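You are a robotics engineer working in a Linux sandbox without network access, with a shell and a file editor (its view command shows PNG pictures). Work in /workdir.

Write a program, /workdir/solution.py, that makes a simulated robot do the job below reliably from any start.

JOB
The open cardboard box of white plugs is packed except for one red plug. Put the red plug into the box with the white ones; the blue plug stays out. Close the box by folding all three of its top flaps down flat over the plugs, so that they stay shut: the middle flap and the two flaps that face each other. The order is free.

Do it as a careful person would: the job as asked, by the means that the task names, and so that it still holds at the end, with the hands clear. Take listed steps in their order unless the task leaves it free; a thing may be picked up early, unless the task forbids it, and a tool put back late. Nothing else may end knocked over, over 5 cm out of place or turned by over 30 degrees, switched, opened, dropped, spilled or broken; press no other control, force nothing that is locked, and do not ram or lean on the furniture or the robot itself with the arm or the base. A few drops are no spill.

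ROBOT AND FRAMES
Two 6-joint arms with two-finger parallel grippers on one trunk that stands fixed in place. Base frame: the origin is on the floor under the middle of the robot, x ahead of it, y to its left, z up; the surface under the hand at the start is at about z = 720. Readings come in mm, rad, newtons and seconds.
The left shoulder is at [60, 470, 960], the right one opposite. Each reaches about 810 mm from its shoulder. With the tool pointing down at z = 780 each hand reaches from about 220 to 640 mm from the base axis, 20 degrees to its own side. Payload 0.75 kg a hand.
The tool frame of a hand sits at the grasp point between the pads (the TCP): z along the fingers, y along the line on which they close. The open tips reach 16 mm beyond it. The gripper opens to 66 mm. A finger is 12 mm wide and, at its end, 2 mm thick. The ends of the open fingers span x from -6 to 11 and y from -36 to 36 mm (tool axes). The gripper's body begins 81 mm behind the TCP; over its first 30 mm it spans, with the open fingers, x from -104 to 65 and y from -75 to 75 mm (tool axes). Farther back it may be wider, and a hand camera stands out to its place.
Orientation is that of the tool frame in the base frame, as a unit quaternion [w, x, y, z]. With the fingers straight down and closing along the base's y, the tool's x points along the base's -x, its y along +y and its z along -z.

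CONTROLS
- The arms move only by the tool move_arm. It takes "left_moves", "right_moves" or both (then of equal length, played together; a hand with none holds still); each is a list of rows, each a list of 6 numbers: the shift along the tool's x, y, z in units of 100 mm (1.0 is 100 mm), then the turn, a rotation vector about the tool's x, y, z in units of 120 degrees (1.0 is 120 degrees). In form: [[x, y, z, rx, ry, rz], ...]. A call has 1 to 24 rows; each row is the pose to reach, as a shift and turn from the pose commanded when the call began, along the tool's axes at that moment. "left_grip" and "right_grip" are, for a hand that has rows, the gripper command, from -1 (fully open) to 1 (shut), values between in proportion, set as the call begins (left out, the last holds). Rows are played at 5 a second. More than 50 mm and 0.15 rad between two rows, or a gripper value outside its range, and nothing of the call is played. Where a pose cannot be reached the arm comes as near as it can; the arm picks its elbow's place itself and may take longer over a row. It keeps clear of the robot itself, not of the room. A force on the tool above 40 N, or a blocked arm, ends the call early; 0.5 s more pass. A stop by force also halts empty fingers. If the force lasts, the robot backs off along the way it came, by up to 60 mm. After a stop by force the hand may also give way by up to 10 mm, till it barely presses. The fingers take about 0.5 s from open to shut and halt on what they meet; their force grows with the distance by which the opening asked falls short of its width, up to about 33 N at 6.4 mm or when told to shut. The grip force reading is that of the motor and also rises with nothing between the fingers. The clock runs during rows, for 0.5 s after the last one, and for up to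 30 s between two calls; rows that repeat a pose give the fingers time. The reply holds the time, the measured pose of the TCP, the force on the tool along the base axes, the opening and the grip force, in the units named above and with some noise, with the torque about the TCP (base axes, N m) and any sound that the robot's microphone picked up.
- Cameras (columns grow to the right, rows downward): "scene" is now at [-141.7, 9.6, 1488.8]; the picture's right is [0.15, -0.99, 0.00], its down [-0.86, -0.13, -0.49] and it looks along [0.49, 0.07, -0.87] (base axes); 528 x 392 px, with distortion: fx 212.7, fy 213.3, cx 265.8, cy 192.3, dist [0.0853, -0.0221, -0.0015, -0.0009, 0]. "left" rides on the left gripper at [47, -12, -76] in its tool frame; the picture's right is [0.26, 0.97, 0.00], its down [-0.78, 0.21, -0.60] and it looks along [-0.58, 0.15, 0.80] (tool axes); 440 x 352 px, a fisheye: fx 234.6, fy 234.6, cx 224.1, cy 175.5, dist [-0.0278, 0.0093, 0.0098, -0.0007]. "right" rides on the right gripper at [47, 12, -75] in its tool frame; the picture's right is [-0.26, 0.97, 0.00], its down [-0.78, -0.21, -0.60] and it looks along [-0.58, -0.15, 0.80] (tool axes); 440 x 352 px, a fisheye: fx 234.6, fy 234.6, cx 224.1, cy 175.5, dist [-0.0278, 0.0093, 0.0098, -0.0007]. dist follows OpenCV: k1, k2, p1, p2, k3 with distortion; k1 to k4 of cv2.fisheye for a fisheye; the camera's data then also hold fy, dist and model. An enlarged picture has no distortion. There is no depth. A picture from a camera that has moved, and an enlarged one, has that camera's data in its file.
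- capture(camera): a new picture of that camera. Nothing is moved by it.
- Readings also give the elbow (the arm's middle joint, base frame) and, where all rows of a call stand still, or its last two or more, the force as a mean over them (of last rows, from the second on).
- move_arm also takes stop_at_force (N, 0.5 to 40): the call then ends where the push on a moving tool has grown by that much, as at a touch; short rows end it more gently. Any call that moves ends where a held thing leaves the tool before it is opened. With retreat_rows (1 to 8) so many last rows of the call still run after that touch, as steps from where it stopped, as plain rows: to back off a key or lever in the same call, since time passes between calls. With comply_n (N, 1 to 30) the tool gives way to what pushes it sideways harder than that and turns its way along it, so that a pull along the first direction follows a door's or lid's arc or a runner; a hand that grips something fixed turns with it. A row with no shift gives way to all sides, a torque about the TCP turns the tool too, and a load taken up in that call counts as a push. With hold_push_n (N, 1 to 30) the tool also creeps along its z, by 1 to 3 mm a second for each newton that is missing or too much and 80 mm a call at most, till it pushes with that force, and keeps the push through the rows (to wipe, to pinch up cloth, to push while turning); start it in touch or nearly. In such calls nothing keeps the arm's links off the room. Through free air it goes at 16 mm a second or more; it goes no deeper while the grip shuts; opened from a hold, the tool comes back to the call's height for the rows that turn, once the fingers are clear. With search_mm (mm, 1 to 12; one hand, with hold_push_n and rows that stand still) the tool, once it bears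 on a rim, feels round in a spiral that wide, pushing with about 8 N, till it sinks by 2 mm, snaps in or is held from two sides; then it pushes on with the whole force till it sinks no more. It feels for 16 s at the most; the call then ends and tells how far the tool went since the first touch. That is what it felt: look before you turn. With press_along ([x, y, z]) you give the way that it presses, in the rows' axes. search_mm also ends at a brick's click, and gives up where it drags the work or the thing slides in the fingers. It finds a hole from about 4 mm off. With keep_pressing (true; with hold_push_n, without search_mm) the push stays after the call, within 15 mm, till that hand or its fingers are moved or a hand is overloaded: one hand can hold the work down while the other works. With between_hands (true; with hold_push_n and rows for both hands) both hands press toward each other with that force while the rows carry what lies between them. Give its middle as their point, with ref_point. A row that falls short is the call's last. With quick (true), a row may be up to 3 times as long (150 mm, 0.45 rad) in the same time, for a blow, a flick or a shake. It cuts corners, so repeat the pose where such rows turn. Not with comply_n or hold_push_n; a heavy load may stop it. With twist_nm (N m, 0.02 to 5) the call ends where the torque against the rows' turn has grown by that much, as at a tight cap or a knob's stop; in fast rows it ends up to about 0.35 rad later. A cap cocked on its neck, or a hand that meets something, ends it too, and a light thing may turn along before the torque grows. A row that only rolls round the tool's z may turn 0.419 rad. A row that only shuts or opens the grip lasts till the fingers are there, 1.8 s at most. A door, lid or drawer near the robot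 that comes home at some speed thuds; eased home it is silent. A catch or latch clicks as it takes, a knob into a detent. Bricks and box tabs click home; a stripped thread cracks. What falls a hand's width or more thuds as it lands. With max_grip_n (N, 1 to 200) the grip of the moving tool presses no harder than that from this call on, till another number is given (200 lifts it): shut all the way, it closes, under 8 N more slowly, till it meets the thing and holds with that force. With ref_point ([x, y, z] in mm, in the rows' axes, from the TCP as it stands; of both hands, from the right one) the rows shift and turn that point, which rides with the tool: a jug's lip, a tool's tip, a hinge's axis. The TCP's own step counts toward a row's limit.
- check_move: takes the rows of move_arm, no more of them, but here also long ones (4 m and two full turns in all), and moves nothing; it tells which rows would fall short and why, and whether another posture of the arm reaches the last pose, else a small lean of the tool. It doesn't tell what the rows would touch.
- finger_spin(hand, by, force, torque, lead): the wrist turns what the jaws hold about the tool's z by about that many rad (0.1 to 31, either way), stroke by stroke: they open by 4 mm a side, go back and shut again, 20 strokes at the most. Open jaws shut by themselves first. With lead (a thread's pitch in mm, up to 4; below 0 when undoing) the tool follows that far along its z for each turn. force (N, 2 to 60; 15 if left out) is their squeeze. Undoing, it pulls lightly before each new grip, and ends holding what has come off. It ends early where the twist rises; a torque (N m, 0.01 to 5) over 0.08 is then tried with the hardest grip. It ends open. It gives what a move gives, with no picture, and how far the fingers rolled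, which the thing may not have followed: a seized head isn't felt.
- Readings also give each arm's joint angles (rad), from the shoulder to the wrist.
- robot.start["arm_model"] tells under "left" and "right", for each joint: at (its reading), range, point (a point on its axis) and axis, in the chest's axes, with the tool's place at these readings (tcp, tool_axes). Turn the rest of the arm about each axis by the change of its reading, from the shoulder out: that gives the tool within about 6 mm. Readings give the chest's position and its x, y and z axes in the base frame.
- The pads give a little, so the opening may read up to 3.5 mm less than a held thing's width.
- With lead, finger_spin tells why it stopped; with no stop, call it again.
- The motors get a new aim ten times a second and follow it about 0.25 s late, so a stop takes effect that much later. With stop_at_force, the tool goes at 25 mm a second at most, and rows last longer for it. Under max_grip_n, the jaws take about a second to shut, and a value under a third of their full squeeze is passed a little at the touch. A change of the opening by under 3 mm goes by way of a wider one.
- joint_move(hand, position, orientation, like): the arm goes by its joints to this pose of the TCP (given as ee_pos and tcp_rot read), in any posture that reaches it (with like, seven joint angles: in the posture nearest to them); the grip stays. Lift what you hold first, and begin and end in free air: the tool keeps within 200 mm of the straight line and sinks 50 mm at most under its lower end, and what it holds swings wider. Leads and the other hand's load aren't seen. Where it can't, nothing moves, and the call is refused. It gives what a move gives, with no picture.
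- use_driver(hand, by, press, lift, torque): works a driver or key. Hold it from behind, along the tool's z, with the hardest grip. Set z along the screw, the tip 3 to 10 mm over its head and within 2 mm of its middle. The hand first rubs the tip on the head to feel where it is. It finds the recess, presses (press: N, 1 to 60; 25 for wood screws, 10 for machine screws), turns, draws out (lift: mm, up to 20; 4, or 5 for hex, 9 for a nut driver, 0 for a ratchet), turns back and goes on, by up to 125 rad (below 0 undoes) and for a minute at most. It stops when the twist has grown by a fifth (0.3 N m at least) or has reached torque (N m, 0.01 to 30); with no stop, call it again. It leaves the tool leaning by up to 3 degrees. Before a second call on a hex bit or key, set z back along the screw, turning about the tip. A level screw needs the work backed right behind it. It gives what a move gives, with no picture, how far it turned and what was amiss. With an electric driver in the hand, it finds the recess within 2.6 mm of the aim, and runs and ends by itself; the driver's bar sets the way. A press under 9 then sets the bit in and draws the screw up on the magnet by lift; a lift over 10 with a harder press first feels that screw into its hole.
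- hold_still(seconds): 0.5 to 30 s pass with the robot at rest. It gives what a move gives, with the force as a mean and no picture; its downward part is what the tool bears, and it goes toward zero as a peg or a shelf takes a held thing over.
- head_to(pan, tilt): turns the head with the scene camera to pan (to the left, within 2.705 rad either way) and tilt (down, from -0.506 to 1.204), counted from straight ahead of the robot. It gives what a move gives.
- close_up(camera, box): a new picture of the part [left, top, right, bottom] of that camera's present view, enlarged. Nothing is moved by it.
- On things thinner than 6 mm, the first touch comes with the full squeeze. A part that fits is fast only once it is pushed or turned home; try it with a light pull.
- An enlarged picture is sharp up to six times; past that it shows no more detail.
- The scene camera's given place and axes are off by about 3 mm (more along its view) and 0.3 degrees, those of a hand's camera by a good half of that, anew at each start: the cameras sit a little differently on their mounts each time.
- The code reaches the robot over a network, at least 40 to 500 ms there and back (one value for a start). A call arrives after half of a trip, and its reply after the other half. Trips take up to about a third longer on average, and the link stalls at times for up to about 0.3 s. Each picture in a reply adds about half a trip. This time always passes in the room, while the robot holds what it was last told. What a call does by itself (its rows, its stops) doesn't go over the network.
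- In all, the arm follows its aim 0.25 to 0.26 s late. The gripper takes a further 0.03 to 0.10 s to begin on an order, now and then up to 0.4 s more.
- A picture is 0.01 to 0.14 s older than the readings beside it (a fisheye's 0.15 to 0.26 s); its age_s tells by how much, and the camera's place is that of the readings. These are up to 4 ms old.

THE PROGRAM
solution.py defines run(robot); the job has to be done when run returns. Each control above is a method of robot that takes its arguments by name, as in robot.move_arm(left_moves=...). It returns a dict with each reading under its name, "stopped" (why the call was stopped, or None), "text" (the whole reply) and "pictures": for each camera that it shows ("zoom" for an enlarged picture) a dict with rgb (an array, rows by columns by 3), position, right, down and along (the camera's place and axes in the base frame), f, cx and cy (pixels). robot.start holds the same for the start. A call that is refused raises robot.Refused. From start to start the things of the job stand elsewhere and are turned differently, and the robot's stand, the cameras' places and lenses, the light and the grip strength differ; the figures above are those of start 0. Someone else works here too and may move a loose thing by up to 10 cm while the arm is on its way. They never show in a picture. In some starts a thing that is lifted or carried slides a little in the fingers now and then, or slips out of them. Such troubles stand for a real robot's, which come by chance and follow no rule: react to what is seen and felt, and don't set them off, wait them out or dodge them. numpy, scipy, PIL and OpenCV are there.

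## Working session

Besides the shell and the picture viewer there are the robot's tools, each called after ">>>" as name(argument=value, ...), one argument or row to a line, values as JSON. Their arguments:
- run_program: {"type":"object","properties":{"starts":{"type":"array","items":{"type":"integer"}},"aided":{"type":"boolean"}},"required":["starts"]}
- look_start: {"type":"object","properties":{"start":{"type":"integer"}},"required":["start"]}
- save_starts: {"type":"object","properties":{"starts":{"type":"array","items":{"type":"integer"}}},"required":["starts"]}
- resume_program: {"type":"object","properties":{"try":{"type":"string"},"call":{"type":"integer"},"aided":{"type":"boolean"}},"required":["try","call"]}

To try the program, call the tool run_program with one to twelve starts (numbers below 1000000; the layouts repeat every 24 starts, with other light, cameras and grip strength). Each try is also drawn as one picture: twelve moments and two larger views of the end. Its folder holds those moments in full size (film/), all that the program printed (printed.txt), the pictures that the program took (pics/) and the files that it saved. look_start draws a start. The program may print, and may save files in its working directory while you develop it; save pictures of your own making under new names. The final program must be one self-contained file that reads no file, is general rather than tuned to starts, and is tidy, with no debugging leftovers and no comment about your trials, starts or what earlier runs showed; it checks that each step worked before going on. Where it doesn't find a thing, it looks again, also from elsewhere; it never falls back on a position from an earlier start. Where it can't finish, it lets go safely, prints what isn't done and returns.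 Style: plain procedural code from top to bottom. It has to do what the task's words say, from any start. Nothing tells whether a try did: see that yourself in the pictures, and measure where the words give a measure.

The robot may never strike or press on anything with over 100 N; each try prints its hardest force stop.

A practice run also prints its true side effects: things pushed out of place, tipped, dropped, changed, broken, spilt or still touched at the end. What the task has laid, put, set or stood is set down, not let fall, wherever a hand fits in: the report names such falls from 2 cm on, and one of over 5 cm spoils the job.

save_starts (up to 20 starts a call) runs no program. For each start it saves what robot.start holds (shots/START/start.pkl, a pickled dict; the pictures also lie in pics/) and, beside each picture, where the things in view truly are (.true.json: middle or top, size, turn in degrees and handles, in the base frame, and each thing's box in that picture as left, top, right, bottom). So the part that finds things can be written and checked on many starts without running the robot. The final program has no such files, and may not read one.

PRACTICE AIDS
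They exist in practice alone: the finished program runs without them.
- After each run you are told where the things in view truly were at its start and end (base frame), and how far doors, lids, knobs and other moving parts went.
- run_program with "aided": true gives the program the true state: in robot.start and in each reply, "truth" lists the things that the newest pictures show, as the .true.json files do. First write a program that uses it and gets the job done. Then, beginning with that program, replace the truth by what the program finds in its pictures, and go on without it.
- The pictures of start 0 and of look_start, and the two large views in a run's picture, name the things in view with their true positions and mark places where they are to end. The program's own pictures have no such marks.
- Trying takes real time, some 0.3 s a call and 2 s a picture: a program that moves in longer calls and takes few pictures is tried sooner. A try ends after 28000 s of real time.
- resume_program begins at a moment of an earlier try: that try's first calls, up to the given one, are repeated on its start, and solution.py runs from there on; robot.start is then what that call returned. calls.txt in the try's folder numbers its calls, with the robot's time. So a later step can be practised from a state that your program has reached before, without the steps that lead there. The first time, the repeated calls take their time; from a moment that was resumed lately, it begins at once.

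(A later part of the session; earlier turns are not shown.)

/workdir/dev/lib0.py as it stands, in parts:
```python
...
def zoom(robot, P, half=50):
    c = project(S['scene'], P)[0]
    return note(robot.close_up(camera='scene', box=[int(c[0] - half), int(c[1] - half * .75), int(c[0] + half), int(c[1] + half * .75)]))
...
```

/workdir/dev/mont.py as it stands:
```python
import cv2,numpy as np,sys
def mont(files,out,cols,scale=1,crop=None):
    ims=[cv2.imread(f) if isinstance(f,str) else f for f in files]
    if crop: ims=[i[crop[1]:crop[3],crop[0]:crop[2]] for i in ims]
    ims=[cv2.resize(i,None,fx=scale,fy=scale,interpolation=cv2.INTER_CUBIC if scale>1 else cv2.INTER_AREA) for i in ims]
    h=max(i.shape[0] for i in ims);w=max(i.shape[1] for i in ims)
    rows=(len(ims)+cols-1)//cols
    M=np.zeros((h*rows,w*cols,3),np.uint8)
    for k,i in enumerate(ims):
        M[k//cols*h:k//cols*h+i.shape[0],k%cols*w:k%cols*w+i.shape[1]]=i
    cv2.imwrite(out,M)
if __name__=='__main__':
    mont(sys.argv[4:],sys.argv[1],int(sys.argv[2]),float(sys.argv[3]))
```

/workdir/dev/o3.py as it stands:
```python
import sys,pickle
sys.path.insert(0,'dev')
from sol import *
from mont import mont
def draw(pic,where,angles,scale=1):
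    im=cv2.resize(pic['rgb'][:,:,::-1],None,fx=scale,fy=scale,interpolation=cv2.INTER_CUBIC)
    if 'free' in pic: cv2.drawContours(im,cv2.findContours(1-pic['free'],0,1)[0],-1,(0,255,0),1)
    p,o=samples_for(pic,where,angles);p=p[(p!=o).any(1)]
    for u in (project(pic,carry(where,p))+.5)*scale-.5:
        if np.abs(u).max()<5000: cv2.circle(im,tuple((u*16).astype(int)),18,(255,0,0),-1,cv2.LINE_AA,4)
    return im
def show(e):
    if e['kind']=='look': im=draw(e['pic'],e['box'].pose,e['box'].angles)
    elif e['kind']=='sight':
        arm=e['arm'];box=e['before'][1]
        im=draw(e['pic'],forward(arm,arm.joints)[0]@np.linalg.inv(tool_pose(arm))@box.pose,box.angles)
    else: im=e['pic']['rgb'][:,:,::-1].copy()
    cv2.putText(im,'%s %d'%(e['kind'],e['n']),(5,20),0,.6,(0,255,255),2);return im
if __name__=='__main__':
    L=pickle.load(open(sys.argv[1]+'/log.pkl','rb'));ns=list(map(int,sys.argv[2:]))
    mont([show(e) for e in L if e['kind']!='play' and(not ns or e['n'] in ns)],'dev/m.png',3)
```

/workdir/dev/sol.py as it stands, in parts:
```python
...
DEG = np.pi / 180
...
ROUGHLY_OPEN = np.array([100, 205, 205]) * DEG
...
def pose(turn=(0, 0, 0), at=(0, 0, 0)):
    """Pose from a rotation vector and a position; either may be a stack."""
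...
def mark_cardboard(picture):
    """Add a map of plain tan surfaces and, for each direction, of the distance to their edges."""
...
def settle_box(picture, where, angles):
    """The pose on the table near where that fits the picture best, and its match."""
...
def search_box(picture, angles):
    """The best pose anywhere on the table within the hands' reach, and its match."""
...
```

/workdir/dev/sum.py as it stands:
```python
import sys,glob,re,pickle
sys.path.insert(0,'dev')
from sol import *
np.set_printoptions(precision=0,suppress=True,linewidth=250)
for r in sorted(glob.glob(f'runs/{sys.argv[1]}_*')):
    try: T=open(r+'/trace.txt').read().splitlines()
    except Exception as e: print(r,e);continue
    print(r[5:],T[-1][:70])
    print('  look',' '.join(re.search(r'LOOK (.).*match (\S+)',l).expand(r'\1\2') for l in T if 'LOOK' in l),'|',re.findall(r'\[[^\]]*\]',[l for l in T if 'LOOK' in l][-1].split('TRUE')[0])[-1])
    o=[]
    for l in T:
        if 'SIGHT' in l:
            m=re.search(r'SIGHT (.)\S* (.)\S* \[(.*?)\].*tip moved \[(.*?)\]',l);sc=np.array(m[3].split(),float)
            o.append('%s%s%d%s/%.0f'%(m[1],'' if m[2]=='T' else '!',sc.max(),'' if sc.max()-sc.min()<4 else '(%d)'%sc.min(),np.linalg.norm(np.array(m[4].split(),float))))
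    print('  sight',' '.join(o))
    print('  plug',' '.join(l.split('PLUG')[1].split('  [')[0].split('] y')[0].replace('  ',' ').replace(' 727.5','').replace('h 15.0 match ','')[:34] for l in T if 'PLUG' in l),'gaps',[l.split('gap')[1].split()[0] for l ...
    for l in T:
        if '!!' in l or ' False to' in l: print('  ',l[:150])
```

>>> run_program(
  starts=[1009,2026,3013,4441,5150,6007,7777,8123,9034,10011,11235,12468],
)

```text
start 1009: the program ran to its end; ended at 183 s after 90 calls; force stops 0; side effects: none; picture: runs/013_start1009/film.png
truly, at the start (base frame, mm): red plug middle [460.0, -180.0, 727.0], turned -90.0 degrees; cardboard box middle [341.0, 57.0, 759.0], turned -80.0 degrees; back box flap middle [424.0, 72.0, 824.0], turned to 100.0 degrees (shut 0.0, open 100.0); left box flap middle [320.0, 162.0, 790.0], turned to 204.3 degrees (shut 0.0, open 204.0); right box flap middle [357.0, -48.0, 787.0], turned to 212.3 degrees (shut 0.0, open 212.0); white plug middle [317.0, 103.0, 760.0], turned 110.0 degrees; white plug middle [275.0, 75.0, 761.0], turned -178.0 degrees; white plug middle [365.0, 117.0, 746.0], turned -160.0 degrees; white plug middle [291.0, 106.0, 746.0], turned 146.0 degrees; white plug middle [332.0, 85.0, 744.0], turned -170.0 degrees; white plug middle [305.0, 51.0, 750.0], turned 4.0 degrees; white plug middle [363.0, 60.0, 746.0], turned 173.0 degrees; white plug middle [319.0, 104.0, 731.0], turned 4.0 degrees; white plug middle [354.0, 113.0, 731.0], turned -175.0 degrees; white plug middle [326.0, 8.0, 756.0], turned 32.0 degrees; white plug middle [284.0, 32.0, 746.0], turned 11.0 degrees
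truly, at the end (base frame, mm): red plug middle [349.0, 48.0, 762.0], turned -38.0 degrees; cardboard box middle [342.0, 56.0, 759.0], turned -80.0 degrees; back box flap middle [393.0, 64.0, 797.0], turned to -0.0 degrees (shut 0.0, open 100.0); left box flap middle [329.0, 117.0, 799.0], turned to -0.0 degrees (shut 0.0, open 204.0); right box flap middle [351.0, -7.0, 799.0], turned to -0.0 degrees (shut 0.0, open 212.0); pliers handle middle [447.0, 444.0, 810.0], turned to 0.0 degrees (shut 0.0, open 36.0); steel pliers middle [452.0, 432.0, 809.0], turned -90.0 degrees; blue plug middle [380.0, -250.0, 727.0], turned -90.0 degrees; insulating tape roll middle [514.0, 471.0, 814.0], turned -70.0 degrees; glass cup middle [566.0, 439.0, 839.0], turned -90.0 degrees; black screwdriver middle [466.0, 520.0, 814.0], turned 95.0 degrees; white plug middle [319.0, 102.0, 760.0], turned 110.0 degrees; white plug middle [367.0, 116.0, 746.0], turned -160.0 degrees; white plug middle [293.0, 105.0, 746.0], turned 145.0 degrees; extension cord middle [332.0, 332.0, 673.0]; stripped cord end middle [520.0, 283.0, 727.0], turned 48.0 degrees
truly, parts that move: back box flap turns from 0 (shut) to 100 (open) degrees: 100 at the start, -0 to 100 on the way, -0 at the end; left box flap turns from 0 (shut) to 204 (open) degrees: 204.3 at the start, -0 to 204.5 on the way, -0 at the end; right box flap turns from 0 (shut) to 212 (open) degrees: 212.3 at the start, -0 to 212.6 on the way, -0 at the end; pliers handle turns from 0 (shut) to 36 (open) degrees: 0 at the start, 0 to 0 on the way, 0 at the end
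Done: the red plug is in the box and all three flaps lie flat.

start 2026: the program ran to its end; ended at 197 s after 106 calls; force stops 0; side effects: none; picture: runs/013_start2026/film.png
truly, at the start (base frame, mm): red plug middle [460.0, -130.0, 727.0], turned -90.0 degrees; cardboard box middle [334.0, 54.0, 759.0], turned -92.0 degrees; back box flap middle [418.0, 52.0, 824.0], turned to 100.0 degrees (shut 0.0, open 100.0); left box flap middle [334.0, 162.0, 790.0], turned to 204.3 degrees (shut 0.0, open 204.0); right box flap middle [329.0, -52.0, 787.0], turned to 212.3 degrees (shut 0.0, open 212.0); white plug middle [296.0, -16.0, 766.0], turned 107.0 degrees; white plug middle [275.0, 12.0, 756.0], turned -162.0 degrees; white plug middle [309.0, 9.0, 756.0], turned 21.0 degrees; white plug middle [333.0, 19.0, 748.0], turned 102.0 degrees; white plug middle [273.0, 85.0, 761.0], turned 170.0 degrees; white plug middle [273.0, 41.0, 746.0], turned 0.0 degrees; white plug middle [298.0, 55.0, 750.0], turned -7.0 degrees; white plug middle [272.0, 4.0, 731.0], turned -180.0 degrees; white plug middle [319.0, 104.0, 760.0], turned 99.0 degrees; white plug middle [306.0, 2.0, 731.0], turned 3.0 degrees; white plug middle [357.0, 52.0, 746.0], turned 161.0 degrees
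truly, at the end (base frame, mm): red plug middle [344.0, 56.0, 763.0], turned -64.0 degrees; cardboard box middle [335.0, 54.0, 759.0], turned -92.0 degrees; back box flap middle [386.0, 53.0, 797.0], turned to -0.0 degrees (shut 0.0, open 100.0); left box flap middle [334.0, 117.0, 799.0], turned to -0.0 degrees (shut 0.0, open 204.0); right box flap middle [331.0, -8.0, 799.0], turned to -0.0 degrees (shut 0.0, open 212.0); steel pliers middle [452.0, 482.0, 809.0], turned -90.0 degrees; pliers handle middle [447.0, 494.0, 810.0], turned to 0.0 degrees (shut 0.0, open 36.0); blue plug middle [380.0, -200.0, 727.0], turned -90.0 degrees; white plug middle [321.0, 105.0, 760.0], turned 99.0 degrees; white plug middle [296.0, 112.0, 746.0], turned 134.0 degrees; white plug middle [371.0, 108.0, 746.0], turned -172.0 degrees; white plug middle [274.0, 86.0, 761.0], turned 169.0 degrees; insulating tape roll middle [514.0, 521.0, 814.0], turned -70.0 degrees; white plug middle [323.0, 105.0, 731.0], turned -6.0 degrees; glass cup middle [566.0, 489.0, 839.0], turned -90.0 degrees; stripped cord end middle [520.0, 333.0, 727.0], turned 48.0 degrees
truly, parts that move: back box flap turns from 0 (shut) to 100 (open) degrees: 100 at the start, -0 to 100 on the way, -0 at the end; left box flap turns from 0 (shut) to 204 (open) degrees: 204.3 at the start, -0 to 204.6 on the way, -0 at the end; right box flap turns from 0 (shut) to 212 (open) degrees: 212.3 at the start, -0 to 212.6 on the way, -0 at the end; pliers handle turns from 0 (shut) to 36 (open) degrees: 0 at the start, 0 to 0 on the way, 0 at the end
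Done: the red plug is in the box and all three flaps lie flat.

start 3013: the program ran to its end; ended at 183 s after 105 calls; force stops 0; side effects: none; picture: runs/013_start3013/film.png
truly, at the start (base frame, mm): red plug middle [460.0, -130.0, 727.0], turned -90.0 degrees; cardboard box middle [342.0, 73.0, 759.0], turned -103.0 degrees; back box flap middle [424.0, 54.0, 824.0], turned to 100.0 degrees (shut 0.0, open 100.0); left box flap middle [364.0, 178.0, 790.0], turned to 204.3 degrees (shut 0.0, open 204.0); right box flap middle [315.0, -30.0, 787.0], turned to 212.3 degrees (shut 0.0, open 212.0); white plug middle [338.0, 125.0, 760.0], turned 87.0 degrees; white plug middle [288.0, 116.0, 761.0], turned 159.0 degrees; white plug middle [316.0, 137.0, 746.0], turned 122.0 degrees; white plug middle [388.0, 119.0, 746.0], turned 176.0 degrees; white plug middle [340.0, 125.0, 731.0], turned -19.0 degrees; white plug middle [345.0, 102.0, 744.0], turned 167.0 degrees; white plug middle [304.0, 136.0, 731.0], turned 173.0 degrees; white plug middle [307.0, 81.0, 750.0], turned -19.0 degrees; white plug middle [376.0, 119.0, 731.0], turned 161.0 degrees; white plug middle [409.0, 109.0, 731.0], turned -11.0 degrees; white plug middle [280.0, 73.0, 746.0], turned -12.0 degrees
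truly, at the end (base frame, mm): red plug middle [356.0, 78.0, 762.0], turned -57.0 degrees; cardboard box middle [343.0, 72.0, 759.0], turned -103.0 degrees; back box flap middle [393.0, 60.0, 797.0], turned to -0.0 degrees (shut 0.0, open 100.0); left box flap middle [355.0, 134.0, 799.0], turned to -0.0 degrees (shut 0.0, open 204.0); right box flap middle [326.0, 12.0, 799.0], turned to -0.0 degrees (shut 0.0, open 212.0); steel pliers middle [452.0, 482.0, 809.0], turned -90.0 degrees; pliers handle middle [447.0, 494.0, 810.0], turned to 0.0 degrees (shut 0.0, open 36.0); white plug middle [340.0, 125.0, 760.0], turned 88.0 degrees; blue plug middle [380.0, -200.0, 727.0], turned -90.0 degrees; white plug middle [317.0, 137.0, 746.0], turned 122.0 degrees; white plug middle [290.0, 116.0, 761.0], turned 158.0 degrees; insulating tape roll middle [514.0, 521.0, 814.0], turned -70.0 degrees; glass cup middle [566.0, 489.0, 839.0], turned -90.0 degrees; white plug middle [341.0, 128.0, 731.0], turned -16.0 degrees; white plug middle [305.0, 136.0, 731.0], turned 173.0 degrees; white plug middle [390.0, 118.0, 746.0], turned 176.0 degrees
truly, parts that move: back box flap turns from 0 (shut) to 100 (open) degrees: 100 at the start, -0 to 100 on the way, -0 at the end; left box flap turns from 0 (shut) to 204 (open) degrees: 204.3 at the start, -0 to 204.6 on the way, -0 at the end; right box flap turns from 0 (shut) to 212 (open) degrees: 212.3 at the start, -0 to 212.6 on the way, -0 at the end; pliers handle turns from 0 (shut) to 36 (open) degrees: 0 at the start, 0 to 0 on the way, 0 at the end
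Done: the red plug is in the box and all three flaps lie flat.

start 4441: the program ran to its end; ended at 163 s after 94 calls; force stops 0; side effects: none; picture: runs/013_start4441/film.png
truly, at the start (base frame, mm): red plug middle [460.0, -180.0, 727.0], turned -90.0 degrees; cardboard box middle [341.0, 57.0, 759.0], turned -80.0 degrees; back box flap middle [424.0, 72.0, 824.0], turned to 100.0 degrees (shut 0.0, open 100.0); left box flap middle [320.0, 163.0, 790.0], turned to 204.3 degrees (shut 0.0, open 204.0); right box flap middle [357.0, -48.0, 787.0], turned to 212.3 degrees (shut 0.0, open 212.0); white plug middle [318.0, -19.0, 766.0], turned 118.0 degrees; white plug middle [326.0, 8.0, 756.0], turned 32.0 degrees; white plug middle [291.0, 4.0, 756.0], turned -150.0 degrees; white plug middle [347.0, 23.0, 748.0], turned 114.0 degrees; white plug middle [291.0, -5.0, 731.0], turned -168.0 degrees; white plug middle [373.0, -5.0, 731.0], turned -80.0 degrees; white plug middle [324.0, 0.0, 731.0], turned 15.0 degrees; white plug middle [284.0, 32.0, 746.0], turned 11.0 degrees; white plug middle [275.0, 75.0, 761.0], turned -178.0 degrees; white plug middle [305.0, 51.0, 750.0], turned 5.0 degrees; white plug middle [363.0, 60.0, 746.0], turned 173.0 degrees
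truly, at the end (base frame, mm): red plug middle [343.0, 56.0, 762.0], turned -50.0 degrees; cardboard box middle [342.0, 56.0, 759.0], turned -80.0 degrees; back box flap middle [392.0, 64.0, 797.0], turned to -0.0 degrees (shut 0.0, open 100.0); left box flap middle [329.0, 117.0, 799.0], turned to -0.0 degrees (shut 0.0, open 204.0); right box flap middle [350.0, -6.0, 799.0], turned to -0.0 degrees (shut 0.0, open 212.0); pliers handle middle [447.0, 444.0, 810.0], turned to 0.0 degrees (shut 0.0, open 36.0); steel pliers middle [452.0, 432.0, 809.0], turned -90.0 degrees; blue plug middle [380.0, -250.0, 727.0], turned -90.0 degrees; insulating tape roll middle [514.0, 471.0, 814.0], turned -70.0 degrees; glass cup middle [566.0, 439.0, 839.0], turned -90.0 degrees; black screwdriver middle [466.0, 520.0, 814.0], turned 95.0 degrees; white plug middle [318.0, 102.0, 760.0], turned 110.0 degrees; white plug middle [367.0, 116.0, 746.0], turned -161.0 degrees; white plug middle [293.0, 105.0, 746.0], turned 145.0 degrees; stripped cord end middle [519.0, 283.0, 727.0], turned 48.0 degrees; extension cord middle [332.0, 332.0, 673.0]
truly, parts that move: back box flap turns from 0 (shut) to 100 (open) degrees: 100 at the start, -0 to 100 on the way, -0 at the end; left box flap turns from 0 (shut) to 204 (open) degrees: 204.3 at the start, -0 to 204.5 on the way, -0 at the end; right box flap turns from 0 (shut) to 212 (open) degrees: 212.3 at the start, -0 to 212.6 on the way, -0 at the end; pliers handle turns from 0 (shut) to 36 (open) degrees: 0 at the start, 0 to 0 on the way, 0 at the end
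Done: the red plug is in the box and all three flaps lie flat.

start 5150: the program ran to its end; ended at 178 s after 97 calls; force stops 0; side effects: none; picture: runs/013_start5150/film.png
truly, at the start (base frame, mm): red plug middle [460.0, -180.0, 727.0], turned -90.0 degrees; cardboard box middle [359.0, 43.0, 759.0], turned -85.0 degrees; back box flap middle [443.0, 51.0, 824.0], turned to 100.0 degrees (shut 0.0, open 100.0); left box flap middle [347.0, 150.0, 790.0], turned to 204.3 degrees (shut 0.0, open 204.0); right box flap middle [366.0, -63.0, 787.0], turned to 212.3 degrees (shut 0.0, open 212.0); white plug middle [329.0, -31.0, 766.0], turned 113.0 degrees; white plug middle [305.0, -6.0, 756.0], turned -155.0 degrees; white plug middle [340.0, -4.0, 756.0], turned 28.0 degrees; white plug middle [362.0, 8.0, 748.0], turned 109.0 degrees; white plug middle [304.0, -14.0, 731.0], turned -173.0 degrees; white plug middle [338.0, -12.0, 731.0], turned 10.0 degrees; white plug middle [386.0, -21.0, 731.0], turned -85.0 degrees; white plug middle [300.0, 23.0, 746.0], turned 6.0 degrees; white plug middle [323.0, 40.0, 750.0], turned 0.0 degrees; white plug middle [295.0, 67.0, 761.0], turned 177.0 degrees; white plug middle [382.0, 44.0, 746.0], turned 168.0 degrees
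truly, at the end (base frame, mm): red plug middle [369.0, 44.0, 762.0], turned -61.0 degrees; cardboard box middle [360.0, 41.0, 759.0], turned -85.0 degrees; back box flap middle [411.0, 46.0, 797.0], turned to -0.0 degrees (shut 0.0, open 100.0); left box flap middle [353.0, 104.0, 799.0], turned to -0.0 degrees (shut 0.0, open 204.0); right box flap middle [363.0, -21.0, 799.0], turned to -0.0 degrees (shut 0.0, open 212.0); pliers handle middle [447.0, 444.0, 810.0], turned to 0.0 degrees (shut 0.0, open 36.0); steel pliers middle [452.0, 432.0, 809.0], turned -90.0 degrees; blue plug middle [380.0, -250.0, 727.0], turned -90.0 degrees; insulating tape roll middle [514.0, 471.0, 814.0], turned -70.0 degrees; glass cup middle [566.0, 439.0, 839.0], turned -90.0 degrees; black screwdriver middle [466.0, 520.0, 814.0], turned 95.0 degrees; white plug middle [341.0, 90.0, 760.0], turned 106.0 degrees; extension cord middle [332.0, 332.0, 673.0]; stripped cord end middle [520.0, 283.0, 727.0], turned 48.0 degrees; white plug middle [315.0, 94.0, 746.0], turned 140.0 degrees; plug cover middle [533.0, 270.0, 731.0], turned 48.0 degrees
truly, parts that move: back box flap turns from 0 (shut) to 100 (open) degrees: 100 at the start, -0 to 100 on the way, -0 at the end; left box flap turns from 0 (shut) to 204 (open) degrees: 204.3 at the start, -0 to 204.5 on the way, -0 at the end; right box flap turns from 0 (shut) to 212 (open) degrees: 212.3 at the start, -0 to 212.6 on the way, -0 at the end; pliers handle turns from 0 (shut) to 36 (open) degrees: 0 at the start, 0 to 0 on the way, 0 at the end
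Done: the red plug is in the box and all three flaps lie flat.

start 6007: the program ran to its end; ended at 169 s after 101 calls; force stops 0; side effects: none; picture: runs/013_start6007/film.png
truly, at the start (base frame, mm): red plug middle [410.0, -130.0, 727.0], turned -90.0 degrees; cardboard box middle [283.0, 87.0, 759.0], turned -91.0 degrees; back box flap middle [367.0, 86.0, 824.0], turned to 100.0 degrees (shut 0.0, open 100.0); left box flap middle [282.0, 195.0, 790.0], turned to 204.3 degrees (shut 0.0, open 204.0); right box flap middle [279.0, -19.0, 787.0], turned to 212.3 degrees (shut 0.0, open 212.0); white plug middle [246.0, 16.0, 766.0], turned 108.0 degrees; white plug middle [259.0, 42.0, 756.0], turned 22.0 degrees; white plug middle [283.0, 52.0, 748.0], turned 103.0 degrees; white plug middle [303.0, 20.0, 731.0], turned -91.0 degrees; white plug middle [306.0, 86.0, 746.0], turned 162.0 degrees; white plug middle [224.0, 44.0, 756.0], turned -161.0 degrees; white plug middle [268.0, 137.0, 760.0], turned 99.0 degrees; white plug middle [318.0, 141.0, 746.0], turned -171.0 degrees; white plug middle [339.0, 90.0, 731.0], turned -177.0 degrees; white plug middle [256.0, 34.0, 731.0], turned 4.0 degrees; white plug middle [305.0, 75.0, 731.0], turned -3.0 degrees
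truly, at the end (base frame, mm): red plug middle [298.0, 95.0, 762.0], turned -48.0 degrees; cardboard box middle [283.0, 87.0, 759.0], turned -91.0 degrees; back box flap middle [334.0, 86.0, 797.0], turned to -0.0 degrees (shut 0.0, open 100.0); left box flap middle [282.0, 150.0, 799.0], turned to -0.0 degrees (shut 0.0, open 204.0); right box flap middle [280.0, 24.0, 799.0], turned to -0.0 degrees (shut 0.0, open 212.0); steel pliers middle [402.0, 482.0, 809.0], turned -90.0 degrees; pliers handle middle [397.0, 494.0, 810.0], turned to 0.0 degrees (shut 0.0, open 36.0); white plug middle [268.0, 137.0, 760.0], turned 100.0 degrees; blue plug middle [330.0, -200.0, 727.0], turned -90.0 degrees; white plug middle [319.0, 141.0, 746.0], turned -170.0 degrees; glass cup middle [516.0, 489.0, 839.0], turned -90.0 degrees; white plug middle [244.0, 144.0, 746.0], turned 135.0 degrees; insulating tape roll middle [464.0, 521.0, 814.0], turned -70.0 degrees; stripped cord end middle [470.0, 333.0, 727.0], turned 48.0 degrees; plug cover middle [483.0, 320.0, 731.0], turned 48.0 degrees; white plug middle [270.0, 138.0, 731.0], turned -6.0 degrees
truly, parts that move: back box flap turns from 0 (shut) to 100 (open) degrees: 100 at the start, -0 to 100 on the way, -0 at the end; left box flap turns from 0 (shut) to 204 (open) degrees: 204.3 at the start, -0 to 204.5 on the way, -0 at the end; right box flap turns from 0 (shut) to 212 (open) degrees: 212.3 at the start, -0 to 212.6 on the way, -0 at the end; pliers handle turns from 0 (shut) to 36 (open) degrees: 0 at the start, 0 to 0 on the way, 0 at the end
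Done: the red plug is in the box and all three flaps lie flat.

start 7777: the program ran to its end; ended at 177 s after 94 calls; force stops 0; side effects: none; picture: runs/013_start7777/film.png
truly, at the start (base frame, mm): red plug middle [460.0, -180.0, 727.0], turned -90.0 degrees; cardboard box middle [341.0, 57.0, 759.0], turned -80.0 degrees; back box flap middle [424.0, 72.0, 824.0], turned to 100.0 degrees (shut 0.0, open 100.0); left box flap middle [320.0, 162.0, 790.0], turned to 204.3 degrees (shut 0.0, open 204.0); right box flap middle [357.0, -48.0, 787.0], turned to 212.3 degrees (shut 0.0, open 212.0); white plug middle [317.0, 103.0, 760.0], turned 110.0 degrees; white plug middle [275.0, 75.0, 761.0], turned -178.0 degrees; white plug middle [365.0, 117.0, 746.0], turned -160.0 degrees; white plug middle [291.0, 106.0, 746.0], turned 146.0 degrees; white plug middle [332.0, 85.0, 744.0], turned -170.0 degrees; white plug middle [305.0, 51.0, 750.0], turned 4.0 degrees; white plug middle [319.0, 104.0, 731.0], turned 4.0 degrees; white plug middle [363.0, 60.0, 746.0], turned 173.0 degrees; white plug middle [354.0, 113.0, 731.0], turned -175.0 degrees; white plug middle [326.0, 8.0, 756.0], turned 32.0 degrees; white plug middle [281.0, 100.0, 731.0], turned -164.0 degrees
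truly, at the end (base frame, mm): red plug middle [350.0, 53.0, 762.0], turned -39.0 degrees; cardboard box middle [342.0, 54.0, 759.0], turned -80.0 degrees; back box flap middle [393.0, 62.0, 797.0], turned to -0.0 degrees (shut 0.0, open 100.0); left box flap middle [329.0, 115.0, 799.0], turned to -0.0 degrees (shut 0.0, open 204.0); right box flap middle [351.0, -8.0, 799.0], turned to -0.0 degrees (shut 0.0, open 212.0); pliers handle middle [447.0, 444.0, 810.0], turned to 0.0 degrees (shut 0.0, open 36.0); steel pliers middle [452.0, 432.0, 809.0], turned -90.0 degrees; blue plug middle [380.0, -250.0, 727.0], turned -90.0 degrees; insulating tape roll middle [514.0, 471.0, 814.0], turned -70.0 degrees; glass cup middle [566.0, 439.0, 839.0], turned -90.0 degrees; black screwdriver middle [466.0, 520.0, 814.0], turned 95.0 degrees; white plug middle [318.0, 100.0, 761.0], turned 111.0 degrees; white plug middle [368.0, 114.0, 746.0], turned -161.0 degrees; white plug middle [293.0, 103.0, 746.0], turned 146.0 degrees; stripped cord end middle [520.0, 283.0, 727.0], turned 48.0 degrees; extension cord middle [332.0, 332.0, 673.0]
truly, parts that move: back box flap turns from 0 (shut) to 100 (open) degrees: 100 at the start, -0 to 100 on the way, -0 at the end; left box flap turns from 0 (shut) to 204 (open) degrees: 204.3 at the start, -0 to 204.5 on the way, -0 at the end; right box flap turns from 0 (shut) to 212 (open) degrees: 212.3 at the start, -0 to 212.6 on the way, -0 at the end; pliers handle turns from 0 (shut) to 36 (open) degrees: 0 at the start, 0 to 0 on the way, 0 at the end
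Done: the red plug is in the box and all three flaps lie flat.

start 8123: the program ran to its end; ended at 178 s after 96 calls; force stops 0; side effects: none; picture: runs/013_start8123/film.png
truly, at the start (base frame, mm): red plug middle [410.0, -180.0, 727.0], turned -90.0 degrees; cardboard box middle [280.0, 75.0, 759.0], turned -92.0 degrees; back box flap middle [364.0, 72.0, 824.0], turned to 100.0 degrees (shut 0.0, open 100.0); left box flap middle [281.0, 183.0, 790.0], turned to 204.3 degrees (shut 0.0, open 204.0); right box flap middle [274.0, -31.0, 787.0], turned to 212.3 degrees (shut 0.0, open 212.0); white plug middle [241.0, 5.0, 766.0], turned 106.0 degrees; white plug middle [255.0, 30.0, 756.0], turned 20.0 degrees; white plug middle [279.0, 40.0, 748.0], turned 102.0 degrees; white plug middle [298.0, 8.0, 731.0], turned -92.0 degrees; white plug middle [220.0, 34.0, 756.0], turned -162.0 degrees; white plug middle [303.0, 73.0, 746.0], turned 160.0 degrees; white plug middle [266.0, 126.0, 760.0], turned 98.0 degrees; white plug middle [252.0, 23.0, 731.0], turned 3.0 degrees; white plug middle [336.0, 77.0, 731.0], turned -178.0 degrees; white plug middle [317.0, 129.0, 746.0], turned -173.0 degrees; white plug middle [301.0, 62.0, 731.0], turned -4.0 degrees
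truly, at the end (base frame, mm): red plug middle [286.0, 82.0, 763.0], turned -62.0 degrees; cardboard box middle [281.0, 76.0, 759.0], turned -92.0 degrees; back box flap middle [332.0, 74.0, 797.0], turned to -0.0 degrees (shut 0.0, open 100.0); left box flap middle [281.0, 139.0, 799.0], turned to -0.0 degrees (shut 0.0, open 204.0); right box flap middle [276.0, 13.0, 799.0], turned to -0.0 degrees (shut 0.0, open 212.0); steel pliers middle [402.0, 432.0, 809.0], turned -90.0 degrees; pliers handle middle [397.0, 444.0, 810.0], turned to 0.0 degrees (shut 0.0, open 36.0); glass cup middle [516.0, 439.0, 839.0], turned -90.0 degrees; insulating tape roll middle [464.0, 471.0, 814.0], turned -70.0 degrees; blue plug middle [330.0, -250.0, 727.0], turned -90.0 degrees; black screwdriver middle [416.0, 520.0, 814.0], turned 95.0 degrees; white plug middle [267.0, 127.0, 760.0], turned 99.0 degrees; stripped cord end middle [469.0, 283.0, 727.0], turned 48.0 degrees; white plug middle [318.0, 130.0, 746.0], turned -173.0 degrees; plug cover middle [483.0, 270.0, 731.0], turned 48.0 degrees; cover screw middle [487.0, 267.0, 727.0], turned 48.0 degrees
truly, parts that move: back box flap turns from 0 (shut) to 100 (open) degrees: 100 at the start, -0 to 100 on the way, -0 at the end; left box flap turns from 0 (shut) to 204 (open) degrees: 204.3 at the start, -0 to 204.5 on the way, -0 at the end; right box flap turns from 0 (shut) to 212 (open) degrees: 212.3 at the start, -0 to 212.6 on the way, -0 at the end; pliers handle turns from 0 (shut) to 36 (open) degrees: 0 at the start, 0 to 0 on the way, 0 at the end
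Done: the red plug is in the box and all three flaps lie flat.

start 9034: the program ran to its end; ended at 162 s after 100 calls; force stops 0; side effects: none; picture: runs/013_start9034/film.png
truly, at the start (base frame, mm): red plug middle [460.0, -130.0, 727.0], turned -90.0 degrees; cardboard box middle [334.0, 54.0, 759.0], turned -92.0 degrees; back box flap middle [418.0, 52.0, 824.0], turned to 100.0 degrees (shut 0.0, open 100.0); left box flap middle [334.0, 162.0, 790.0], turned to 204.3 degrees (shut 0.0, open 204.0); right box flap middle [329.0, -52.0, 787.0], turned to 212.3 degrees (shut 0.0, open 212.0); white plug middle [296.0, -16.0, 766.0], turned 107.0 degrees; white plug middle [309.0, 9.0, 756.0], turned 21.0 degrees; white plug middle [275.0, 12.0, 756.0], turned -162.0 degrees; white plug middle [333.0, 19.0, 748.0], turned 102.0 degrees; white plug middle [353.0, -13.0, 731.0], turned -91.0 degrees; blue plug middle [380.0, -200.0, 727.0], turned -90.0 degrees; white plug middle [306.0, 2.0, 731.0], turned 3.0 degrees; white plug middle [272.0, 4.0, 731.0], turned -180.0 degrees; white plug middle [357.0, 52.0, 746.0], turned 161.0 degrees; white plug middle [273.0, 41.0, 746.0], turned 0.0 degrees; white plug middle [298.0, 55.0, 750.0], turned -7.0 degrees
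truly, at the end (base frame, mm): red plug middle [347.0, 62.0, 762.0], turned -47.0 degrees; cardboard box middle [335.0, 53.0, 759.0], turned -92.0 degrees; back box flap middle [386.0, 52.0, 797.0], turned to -0.0 degrees (shut 0.0, open 100.0); left box flap middle [335.0, 116.0, 799.0], turned to -0.0 degrees (shut 0.0, open 204.0); right box flap middle [331.0, -10.0, 799.0], turned to -0.0 degrees (shut 0.0, open 212.0); steel pliers middle [452.0, 482.0, 809.0], turned -90.0 degrees; pliers handle middle [447.0, 494.0, 810.0], turned to 0.0 degrees (shut 0.0, open 36.0); blue plug middle [380.0, -200.0, 727.0], turned -90.0 degrees; white plug middle [321.0, 104.0, 761.0], turned 100.0 degrees; insulating tape roll middle [514.0, 521.0, 814.0], turned -70.0 degrees; white plug middle [297.0, 111.0, 746.0], turned 134.0 degrees; glass cup middle [566.0, 489.0, 839.0], turned -90.0 degrees; white plug middle [373.0, 107.0, 746.0], turned -171.0 degrees; white plug middle [323.0, 107.0, 731.0], turned -3.0 degrees; white plug middle [275.0, 85.0, 761.0], turned 169.0 degrees; stripped cord end middle [520.0, 333.0, 727.0], turned 48.0 degrees
truly, parts that move: back box flap turns from 0 (shut) to 100 (open) degrees: 100 at the start, -0 to 100 on the way, -0 at the end; left box flap turns from 0 (shut) to 204 (open) degrees: 204.3 at the start, -0 to 204.5 on the way, -0 at the end; right box flap turns from 0 (shut) to 212 (open) degrees: 212.3 at the start, -0 to 212.6 on the way, -0 at the end; pliers handle turns from 0 (shut) to 36 (open) degrees: 0 at the start, 0 to 0 on the way, 0 at the end
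Done: the red plug is in the box and all three flaps lie flat.

start 10011: the program ran to its end; ended at 174 s after 103 calls; force stops 0; side effects: none; picture: runs/013_start10011/film.png
truly, at the start (base frame, mm): red plug middle [460.0, -180.0, 727.0], turned -90.0 degrees; cardboard box middle [336.0, 77.0, 759.0], turned -96.0 degrees; back box flap middle [419.0, 68.0, 824.0], turned to 100.0 degrees (shut 0.0, open 100.0); left box flap middle [345.0, 184.0, 790.0], turned to 204.3 degrees (shut 0.0, open 204.0); right box flap middle [323.0, -28.0, 787.0], turned to 212.3 degrees (shut 0.0, open 212.0); white plug middle [292.0, 10.0, 766.0], turned 102.0 degrees; white plug middle [325.0, 128.0, 760.0], turned 94.0 degrees; white plug middle [278.0, 113.0, 761.0], turned 166.0 degrees; white plug middle [308.0, 34.0, 756.0], turned 16.0 degrees; white plug middle [302.0, 137.0, 746.0], turned 130.0 degrees; white plug middle [274.0, 40.0, 756.0], turned -166.0 degrees; white plug middle [300.0, 81.0, 750.0], turned -11.0 degrees; white plug middle [350.0, 9.0, 731.0], turned -96.0 degrees; white plug middle [332.0, 42.0, 748.0], turned 98.0 degrees; white plug middle [336.0, 106.0, 744.0], turned 174.0 degrees; white plug middle [376.0, 128.0, 746.0], turned -176.0 degrees
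truly, at the end (base frame, mm): red plug middle [347.0, 73.0, 762.0], turned -53.0 degrees; cardboard box middle [337.0, 76.0, 759.0], turned -96.0 degrees; back box flap middle [388.0, 70.0, 797.0], turned to -0.0 degrees (shut 0.0, open 100.0); left box flap middle [341.0, 138.0, 799.0], turned to -0.0 degrees (shut 0.0, open 204.0); right box flap middle [327.0, 14.0, 799.0], turned to -0.0 degrees (shut 0.0, open 212.0); pliers handle middle [447.0, 444.0, 810.0], turned to 0.0 degrees (shut 0.0, open 36.0); steel pliers middle [452.0, 432.0, 809.0], turned -90.0 degrees; blue plug middle [380.0, -250.0, 727.0], turned -90.0 degrees; insulating tape roll middle [514.0, 471.0, 814.0], turned -70.0 degrees; white plug middle [327.0, 127.0, 760.0], turned 94.0 degrees; glass cup middle [566.0, 439.0, 839.0], turned -90.0 degrees; black screwdriver middle [466.0, 520.0, 814.0], turned 95.0 degrees; white plug middle [303.0, 137.0, 746.0], turned 129.0 degrees; white plug middle [279.0, 112.0, 761.0], turned 165.0 degrees; white plug middle [377.0, 126.0, 746.0], turned -177.0 degrees; white plug middle [329.0, 128.0, 731.0], turned -11.0 degrees
truly, parts that move: back box flap turns from 0 (shut) to 100 (open) degrees: 100 at the start, -0 to 100 on the way, -0 at the end; left box flap turns from 0 (shut) to 204 (open) degrees: 204.3 at the start, -0 to 204.5 on the way, -0 at the end; right box flap turns from 0 (shut) to 212 (open) degrees: 212.3 at the start, -0 to 212.6 on the way, -0 at the end; pliers handle turns from 0 (shut) to 36 (open) degrees: 0 at the start, 0 to 0 on the way, 0 at the end
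Done: the red plug is in the box and all three flaps lie flat.

start 11235: the program ran to its end; ended at 17 s after 14 calls; force stops 0; side effects: none; picture: runs/013_start11235/film.png
truly, at the start (base frame, mm): red plug middle [460.0, -180.0, 727.0], turned -90.0 degrees; cardboard box middle [336.0, 77.0, 759.0], turned -96.0 degrees; back box flap middle [419.0, 68.0, 824.0], turned to 100.0 degrees (shut 0.0, open 100.0); left box flap middle [345.0, 184.0, 790.0], turned to 204.3 degrees (shut 0.0, open 204.0); right box flap middle [323.0, -28.0, 787.0], turned to 212.3 degrees (shut 0.0, open 212.0); white plug middle [292.0, 10.0, 766.0], turned 102.0 degrees; white plug middle [308.0, 34.0, 756.0], turned 16.0 degrees; white plug middle [274.0, 40.0, 756.0], turned -166.0 degrees; white plug middle [350.0, 9.0, 731.0], turned -96.0 degrees; white plug middle [332.0, 42.0, 748.0], turned 98.0 degrees; white plug middle [304.0, 27.0, 731.0], turned -1.0 degrees; white plug middle [271.0, 31.0, 731.0], turned 176.0 degrees; white plug middle [358.0, 74.0, 746.0], turned 157.0 degrees; blue plug middle [380.0, -250.0, 727.0], turned -90.0 degrees; white plug middle [274.0, 69.0, 746.0], turned -5.0 degrees; white plug middle [300.0, 81.0, 750.0], turned -11.0 degrees
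truly, at the end (base frame, mm): red plug middle [460.0, -180.0, 727.0], turned -90.0 degrees; cardboard box middle [336.0, 77.0, 759.0], turned -96.0 degrees; back box flap middle [419.0, 68.0, 824.0], turned to 100.0 degrees (shut 0.0, open 100.0); left box flap middle [345.0, 184.0, 790.0], turned to 204.3 degrees (shut 0.0, open 204.0); right box flap middle [323.0, -28.0, 787.0], turned to 212.3 degrees (shut 0.0, open 212.0); pliers handle middle [447.0, 444.0, 810.0], turned to 0.0 degrees (shut 0.0, open 36.0); steel pliers middle [452.0, 432.0, 809.0], turned -90.0 degrees; blue plug middle [380.0, -250.0, 727.0], turned -90.0 degrees; insulating tape roll middle [514.0, 471.0, 814.0], turned -70.0 degrees; white plug middle [325.0, 128.0, 760.0], turned 94.0 degrees; glass cup middle [566.0, 439.0, 839.0], turned -90.0 degrees; black screwdriver middle [466.0, 520.0, 814.0], turned 95.0 degrees; white plug middle [302.0, 138.0, 746.0], turned 130.0 degrees; white plug middle [277.0, 113.0, 761.0], turned 166.0 degrees; white plug middle [376.0, 128.0, 746.0], turned -176.0 degrees; white plug middle [328.0, 128.0, 731.0], turned -12.0 degrees
truly, parts that move: back box flap turns from 0 (shut) to 100 (open) degrees: 100 at the start, 100 to 100 on the way, 100 at the end; left box flap turns from 0 (shut) to 204 (open) degrees: 204.3 at the start, 204.3 to 204.3 on the way, 204.3 at the end; right box flap turns from 0 (shut) to 212 (open) degrees: 212.3 at the start, 212.3 to 212.3 on the way, 212.3 at the end; pliers handle turns from 0 (shut) to 36 (open) degrees: 0 at the start, 0 to 0 on the way, 0 at the end
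Not done: the box was not found, so it is neither filled nor closed.

start 12468: the program ran to its end; ended at 215 s after 107 calls; force stops 0; side effects: none; picture: runs/013_start12468/film.png
truly, at the start (base frame, mm): red plug middle [510.0, -180.0, 727.0], turned -90.0 degrees; cardboard box middle [387.0, 66.0, 759.0], turned -76.0 degrees; back box flap middle [468.0, 86.0, 824.0], turned to 100.0 degrees (shut 0.0, open 100.0); left box flap middle [359.0, 170.0, 790.0], turned to 204.3 degrees (shut 0.0, open 204.0); right box flap middle [410.0, -38.0, 787.0], turned to 212.3 degrees (shut 0.0, open 212.0); white plug middle [369.0, -12.0, 766.0], turned 122.0 degrees; white plug middle [341.0, 10.0, 756.0], turned -146.0 degrees; white plug middle [375.0, 16.0, 756.0], turned 36.0 degrees; white plug middle [341.0, 1.0, 731.0], turned -164.0 degrees; white plug middle [332.0, 37.0, 746.0], turned 15.0 degrees; white plug middle [374.0, 8.0, 731.0], turned 19.0 degrees; white plug middle [395.0, 32.0, 748.0], turned 118.0 degrees; white plug middle [360.0, 111.0, 760.0], turned 114.0 degrees; white plug middle [320.0, 80.0, 761.0], turned -174.0 degrees; white plug middle [352.0, 57.0, 750.0], turned 8.0 degrees; white plug middle [423.0, 6.0, 731.0], turned -76.0 degrees
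truly, at the end (base frame, mm): red plug middle [400.0, 79.0, 762.0], turned -50.0 degrees; cardboard box middle [388.0, 64.0, 759.0], turned -76.0 degrees; back box flap middle [438.0, 77.0, 797.0], turned to -0.0 degrees (shut 0.0, open 100.0); left box flap middle [371.0, 125.0, 799.0], turned to -0.0 degrees (shut 0.0, open 204.0); right box flap middle [401.0, 3.0, 799.0], turned to -0.0 degrees (shut 0.0, open 212.0); pliers handle middle [497.0, 444.0, 810.0], turned to 0.0 degrees (shut 0.0, open 36.0); steel pliers middle [502.0, 432.0, 809.0], turned -90.0 degrees; blue plug middle [430.0, -250.0, 727.0], turned -90.0 degrees; white plug middle [361.0, 109.0, 760.0], turned 115.0 degrees; insulating tape roll middle [564.0, 471.0, 814.0], turned -70.0 degrees; white plug middle [336.0, 110.0, 746.0], turned 149.0 degrees; white plug middle [409.0, 126.0, 746.0], turned -157.0 degrees; black screwdriver middle [516.0, 520.0, 814.0], turned 95.0 degrees; white plug middle [363.0, 110.0, 731.0], turned 9.0 degrees; white plug middle [321.0, 78.0, 761.0], turned -175.0 degrees; extension cord middle [382.0, 332.0, 673.0]
truly, parts that move: back box flap turns from 0 (shut) to 100 (open) degrees: 100 at the start, -0 to 100 on the way, -0 at the end; left box flap turns from 0 (shut) to 204 (open) degrees: 204.3 at the start, -0 to 204.6 on the way, -0 at the end; right box flap turns from 0 (shut) to 212 (open) degrees: 212.3 at the start, -0 to 212.7 on the way, -0 at the end; pliers handle turns from 0 (shut) to 36 (open) degrees: 0 at the start, 0 to 0 on the way, 0 at the end
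Done: the red plug is in the box and all three flaps lie flat.
```

```bash
cd /workdir; python3 dev/sum.py 013 2>&1 | cut -c1-200; ls runs/013_start11235/pics/*.png; python3 - <<'E'
import sys,glob,json,pickle
sys.path.insert(0,'dev')
from sol import *
from o3 import draw
from mont import mont
def load(f):
    p=json.load(open(f[:-3]+'json'));p={k:(np.array(v) if isinstance(v,list) else v) for k,v in p.items()};p['rgb']=cv2.imread(f)[:,:,::-1].copy();p['free']=np.ones(p['rgb'].shape[:2],np.uint8);return p
ims=[]
for f in sorted(glob.glob('runs/013_start11235/pics/*zoom.png'))[:3]:
    p=load(f);mark_cardboard(p);w=pose(-6*DEG*Z,(336,77,0))
    w2,m=settle_box(p,w,ROUGHLY_OPEN);print(f,m,w2[:2,3],search_box(p,ROUGHLY_OPEN))
    ims+=[draw(p,w2,ROUGHLY_OPEN),cv2.cvtColor((255*np.maximum(.6*p['card'],p['edge_distances'].min(0)<.5)).astype(np.uint8),cv2.COLOR_GRAY2BGR)]
mont(ims,'dev/m.png',2)
E
```

```text
013_start10011 Done: the red plug is in the box and all three flaps lie flat.
  look T0.72 T0.72 T0.69 T0.67 T0.61 | [0. 0. 0.]
  sight r63/10 r49/17 l59/6 l58/6 l52/3 l61/8 l58/1 l60/4 r71/16 r68/7 r65/2
  plug  [ 468.6 -177.4] -3 0.82   [ 487.5 -166.7] -1 0.90   [ 480.1 -166.1] -1 0.92  gaps ['26.6']
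013_start1009 Done: the red plug is in the box and all three flaps lie flat.
  look T0.56 T0.60 T0.57 T0.53 T0.51 | [0. 0. 2.]
  sight r50/13 r56/11 l62/7 l53(41)/2 l!18/0 l64/7 l56/4 l56/5 r65/13 r63/2 r56/4
  plug  [ 465.2 -181.3] -1 0.82   [ 486. -179.2] -3 0.89   [ 483.9 -177.7] -3 0.88  gaps ['26.9']
013_start11235 Not done: the box was not found, so it is neither filled nor closed.
  look F0.08 | [14 t15]
  sight 
  plug  gaps []
013_start12468 Done: the red plug is in the box and all three flaps lie flat.
  look T0.61 T0.63 T0.55 T0.52 T0.54 | [0. 1. 1.]
  sight r46/11 r53/10 l54/9 l54/4 l!15/0 l64/10 l58/3 l61/7 r54/11 r56/3 r51/3
  plug  [ 518.5 -181.5] 0 0.85   [ 523.7 -169.6] 0 0.91   [ 520.4 -170.2] 0 0.88  gaps ['27.0']
013_start2026 Done: the red plug is in the box and all three flaps lie flat.
  look T0.72 T0.67 T0.67 T0.63 T0.59 T0.63 | [0. 0. 0.]
  sight r!33(24)/0 r61/7 r49/4 l59/9 l55/8 l42/4 l61/8 l58/2 l57/3 r61/6 r65/1 r64/3
  plug  [ 467. -133. ] -3 0.82   [ 467. -132.9] -3 0.82   [ 467.7 -130.3] 0 0.90   [ 464.5 -130. ] 0 0.86  gaps ['27.1']
013_start3013 Done: the red plug is in the box and all three flaps lie flat.
  look T0.74 T0.74 T0.71 T0.68 T0.61 | [0. 0. 0.]
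  sight r65/8 r58/4 l52/3 l48/4 l40/4 l52/3 l57/1 l60/2 r64/8 r63/1 r67/2
  plug  [ 459.3 -131.5] -1 0.84   [ 457.7 -128.8] -3 0.88   [ 458.1 -129.1] -3 0.85  gaps ['27.2']
013_start4441 Done: the red plug is in the box and all three flaps lie flat.
  look T0.75 T0.75 T0.70 T0.68 T0.63 | [0. 0. 0.]
  sight r45/11 r57/10 l63/9 l57/5 l49/3 l66/6 l61/4 l61/7 r52/9 r62/1 r54/4
  plug  [ 461.1 -182.3] 0 0.85   [ 476.9 -186.7] -1 0.89   [ 477. -185.7] -6 0.87  gaps ['27.0']
013_start5150 Done: the red plug is in the box and all three flaps lie flat.
  look T0.71 T0.72 T0.70 T0.66 T0.61 | [0. 0. 0.]
  sight r50/12 r54/2 l52/3 l52/2 l48/3 l57/7 l52/2 l52/4 r62/13 r64/1 r59/1
  plug  [ 467. -179.6] -1 0.82   [ 474.7 -176.6] -3 0.89   [ 473.8 -177.4] 0 0.89  gaps ['27.0']
013_start6007 Done: the red plug is in the box and all three flaps lie flat.
  look T0.61 T0.61 T0.58 T0.54 T0.48 | [0. 0. 0.]
  sight r54/6 r66/3 l63/27 l62/12 l49/2 l65/26 l60/3 l61/4 r67/6 r71/2 r69/2
  plug  [ 415.3 -127.2] -3 0.81   [ 413.5 -126.4] -3 0.84   [ 412.7 -126.9] -6 0.78  gaps ['27.0']
013_start7777 Done: the red plug is in the box and all three flaps lie flat.
  look T0.74 T0.75 T0.70 T0.65 T0.61 | [0. 0. 1.]
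  sight r59/14 r64/5 l67/7 l53/1 l!23/0 l68/7 l57/1 l61/2 r69/14 r68/1 r66/1
  plug  [ 467.8 -178.6] -1 0.81   [ 475.5 -178.8] 0 0.89   [ 474. -178.9] 0 0.90  gaps ['26.7']
013_start8123 Done: the red plug is in the box and all three flaps lie flat.
  look T0.64 T0.63 T0.59 T0.55 T0.52 | [0. 0. 0.]
  sight r59/7 r75/2 l59/8 l58/17 l54/4 l65/8 l64/3 l59/7 r69/7 r72/2 r67/3
  plug  [ 405. -181.6] 0 0.84   [ 410.8 -179.6] -3 0.89   [ 412.2 -179.2] -1 0.91  gaps ['27.1']
013_start9034 Done: the red plug is in the box and all three flaps lie flat.
  look T0.59 T0.64 T0.58 T0.55 T0.53 | [0. 3. 0.]
  sight r50/6 r59/7 l54/14 l53/7 l45/3 l58/11 l55/4 l52/6 r67/6 r67/0 r64/3
  plug  [ 467.8 -131.6] 0 0.86   [ 458.5 -129.2] 0 0.86   [ 459.9 -129.1] 0 0.80  gaps ['27.1']
runs/013_start11235/pics/000_left.png
runs/013_start11235/pics/000_right.png
runs/013_start11235/pics/000_scene.png
runs/013_start11235/pics/004_scene.png
runs/013_start11235/pics/005_zoom.png
runs/013_start11235/pics/006_zoom.png
runs/013_start11235/pics/008_scene.png
runs/013_start11235/pics/009_zoom.png
runs/013_start11235/pics/010_zoom.png
runs/013_start11235/pics/012_scene.png
runs/013_start11235/pics/013_zoom.png
runs/013_start11235/pics/014_zoom.png
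runs/013_start11235/pics/005_zoom.png 0.5823098517651285 [343.56380593  85.29595355] (array([[ 1.06262772e-01,  9.94338083e-01,  0.00000000e+00,
         5.01332926e+02],
       [-9.94338083e-01,  1.06262772e-01,  0.00000000e+00,
         2.45728201e+02],
       [ 0.00000000e+00,  0.00000000e+00,  1.00000000e+00,
         0.00000000e+00],
       [ 0.00000000e+00,  0.00000000e+00,  0.00000000e+00,
         1.00000000e+00]]), np.float64(0.10638769995435186))
runs/013_start11235/pics/006_zoom.png 0.6196269958816863 [343.43232555  84.69566952] (array([[ 7.62694983e-02,  9.97087240e-01,  0.00000000e+00,
         5.28248242e+02],
       [-9.97087240e-01,  7.62694983e-02,  0.00000000e+00,
         2.49196067e+02],
       [ 0.00000000e+00,  0.00000000e+00,  1.00000000e+00,
         0.00000000e+00],
       [ 0.00000000e+00,  0.00000000e+00,  0.00000000e+00,
         1.00000000e+00]]), np.float64(0.0819470065750753))
runs/013_start11235/pics/009_zoom.png 0.5605902266921234 [340.92869534  87.01774645] (array([[ 1.42364011e-01,  9.89814371e-01,  0.00000000e+00,
         4.95702037e+02],
       [-9.89814371e-01,  1.42364011e-01,  0.00000000e+00,
         2.53782021e+02],
       [ 0.00000000e+00,  0.00000000e+00,  1.00000000e+00,
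         0.00000000e+00],
       [ 0.00000000e+00,  0.00000000e+00,  0.00000000e+00,
         1.00000000e+00]]), np.float64(0.10846271015520581))
```

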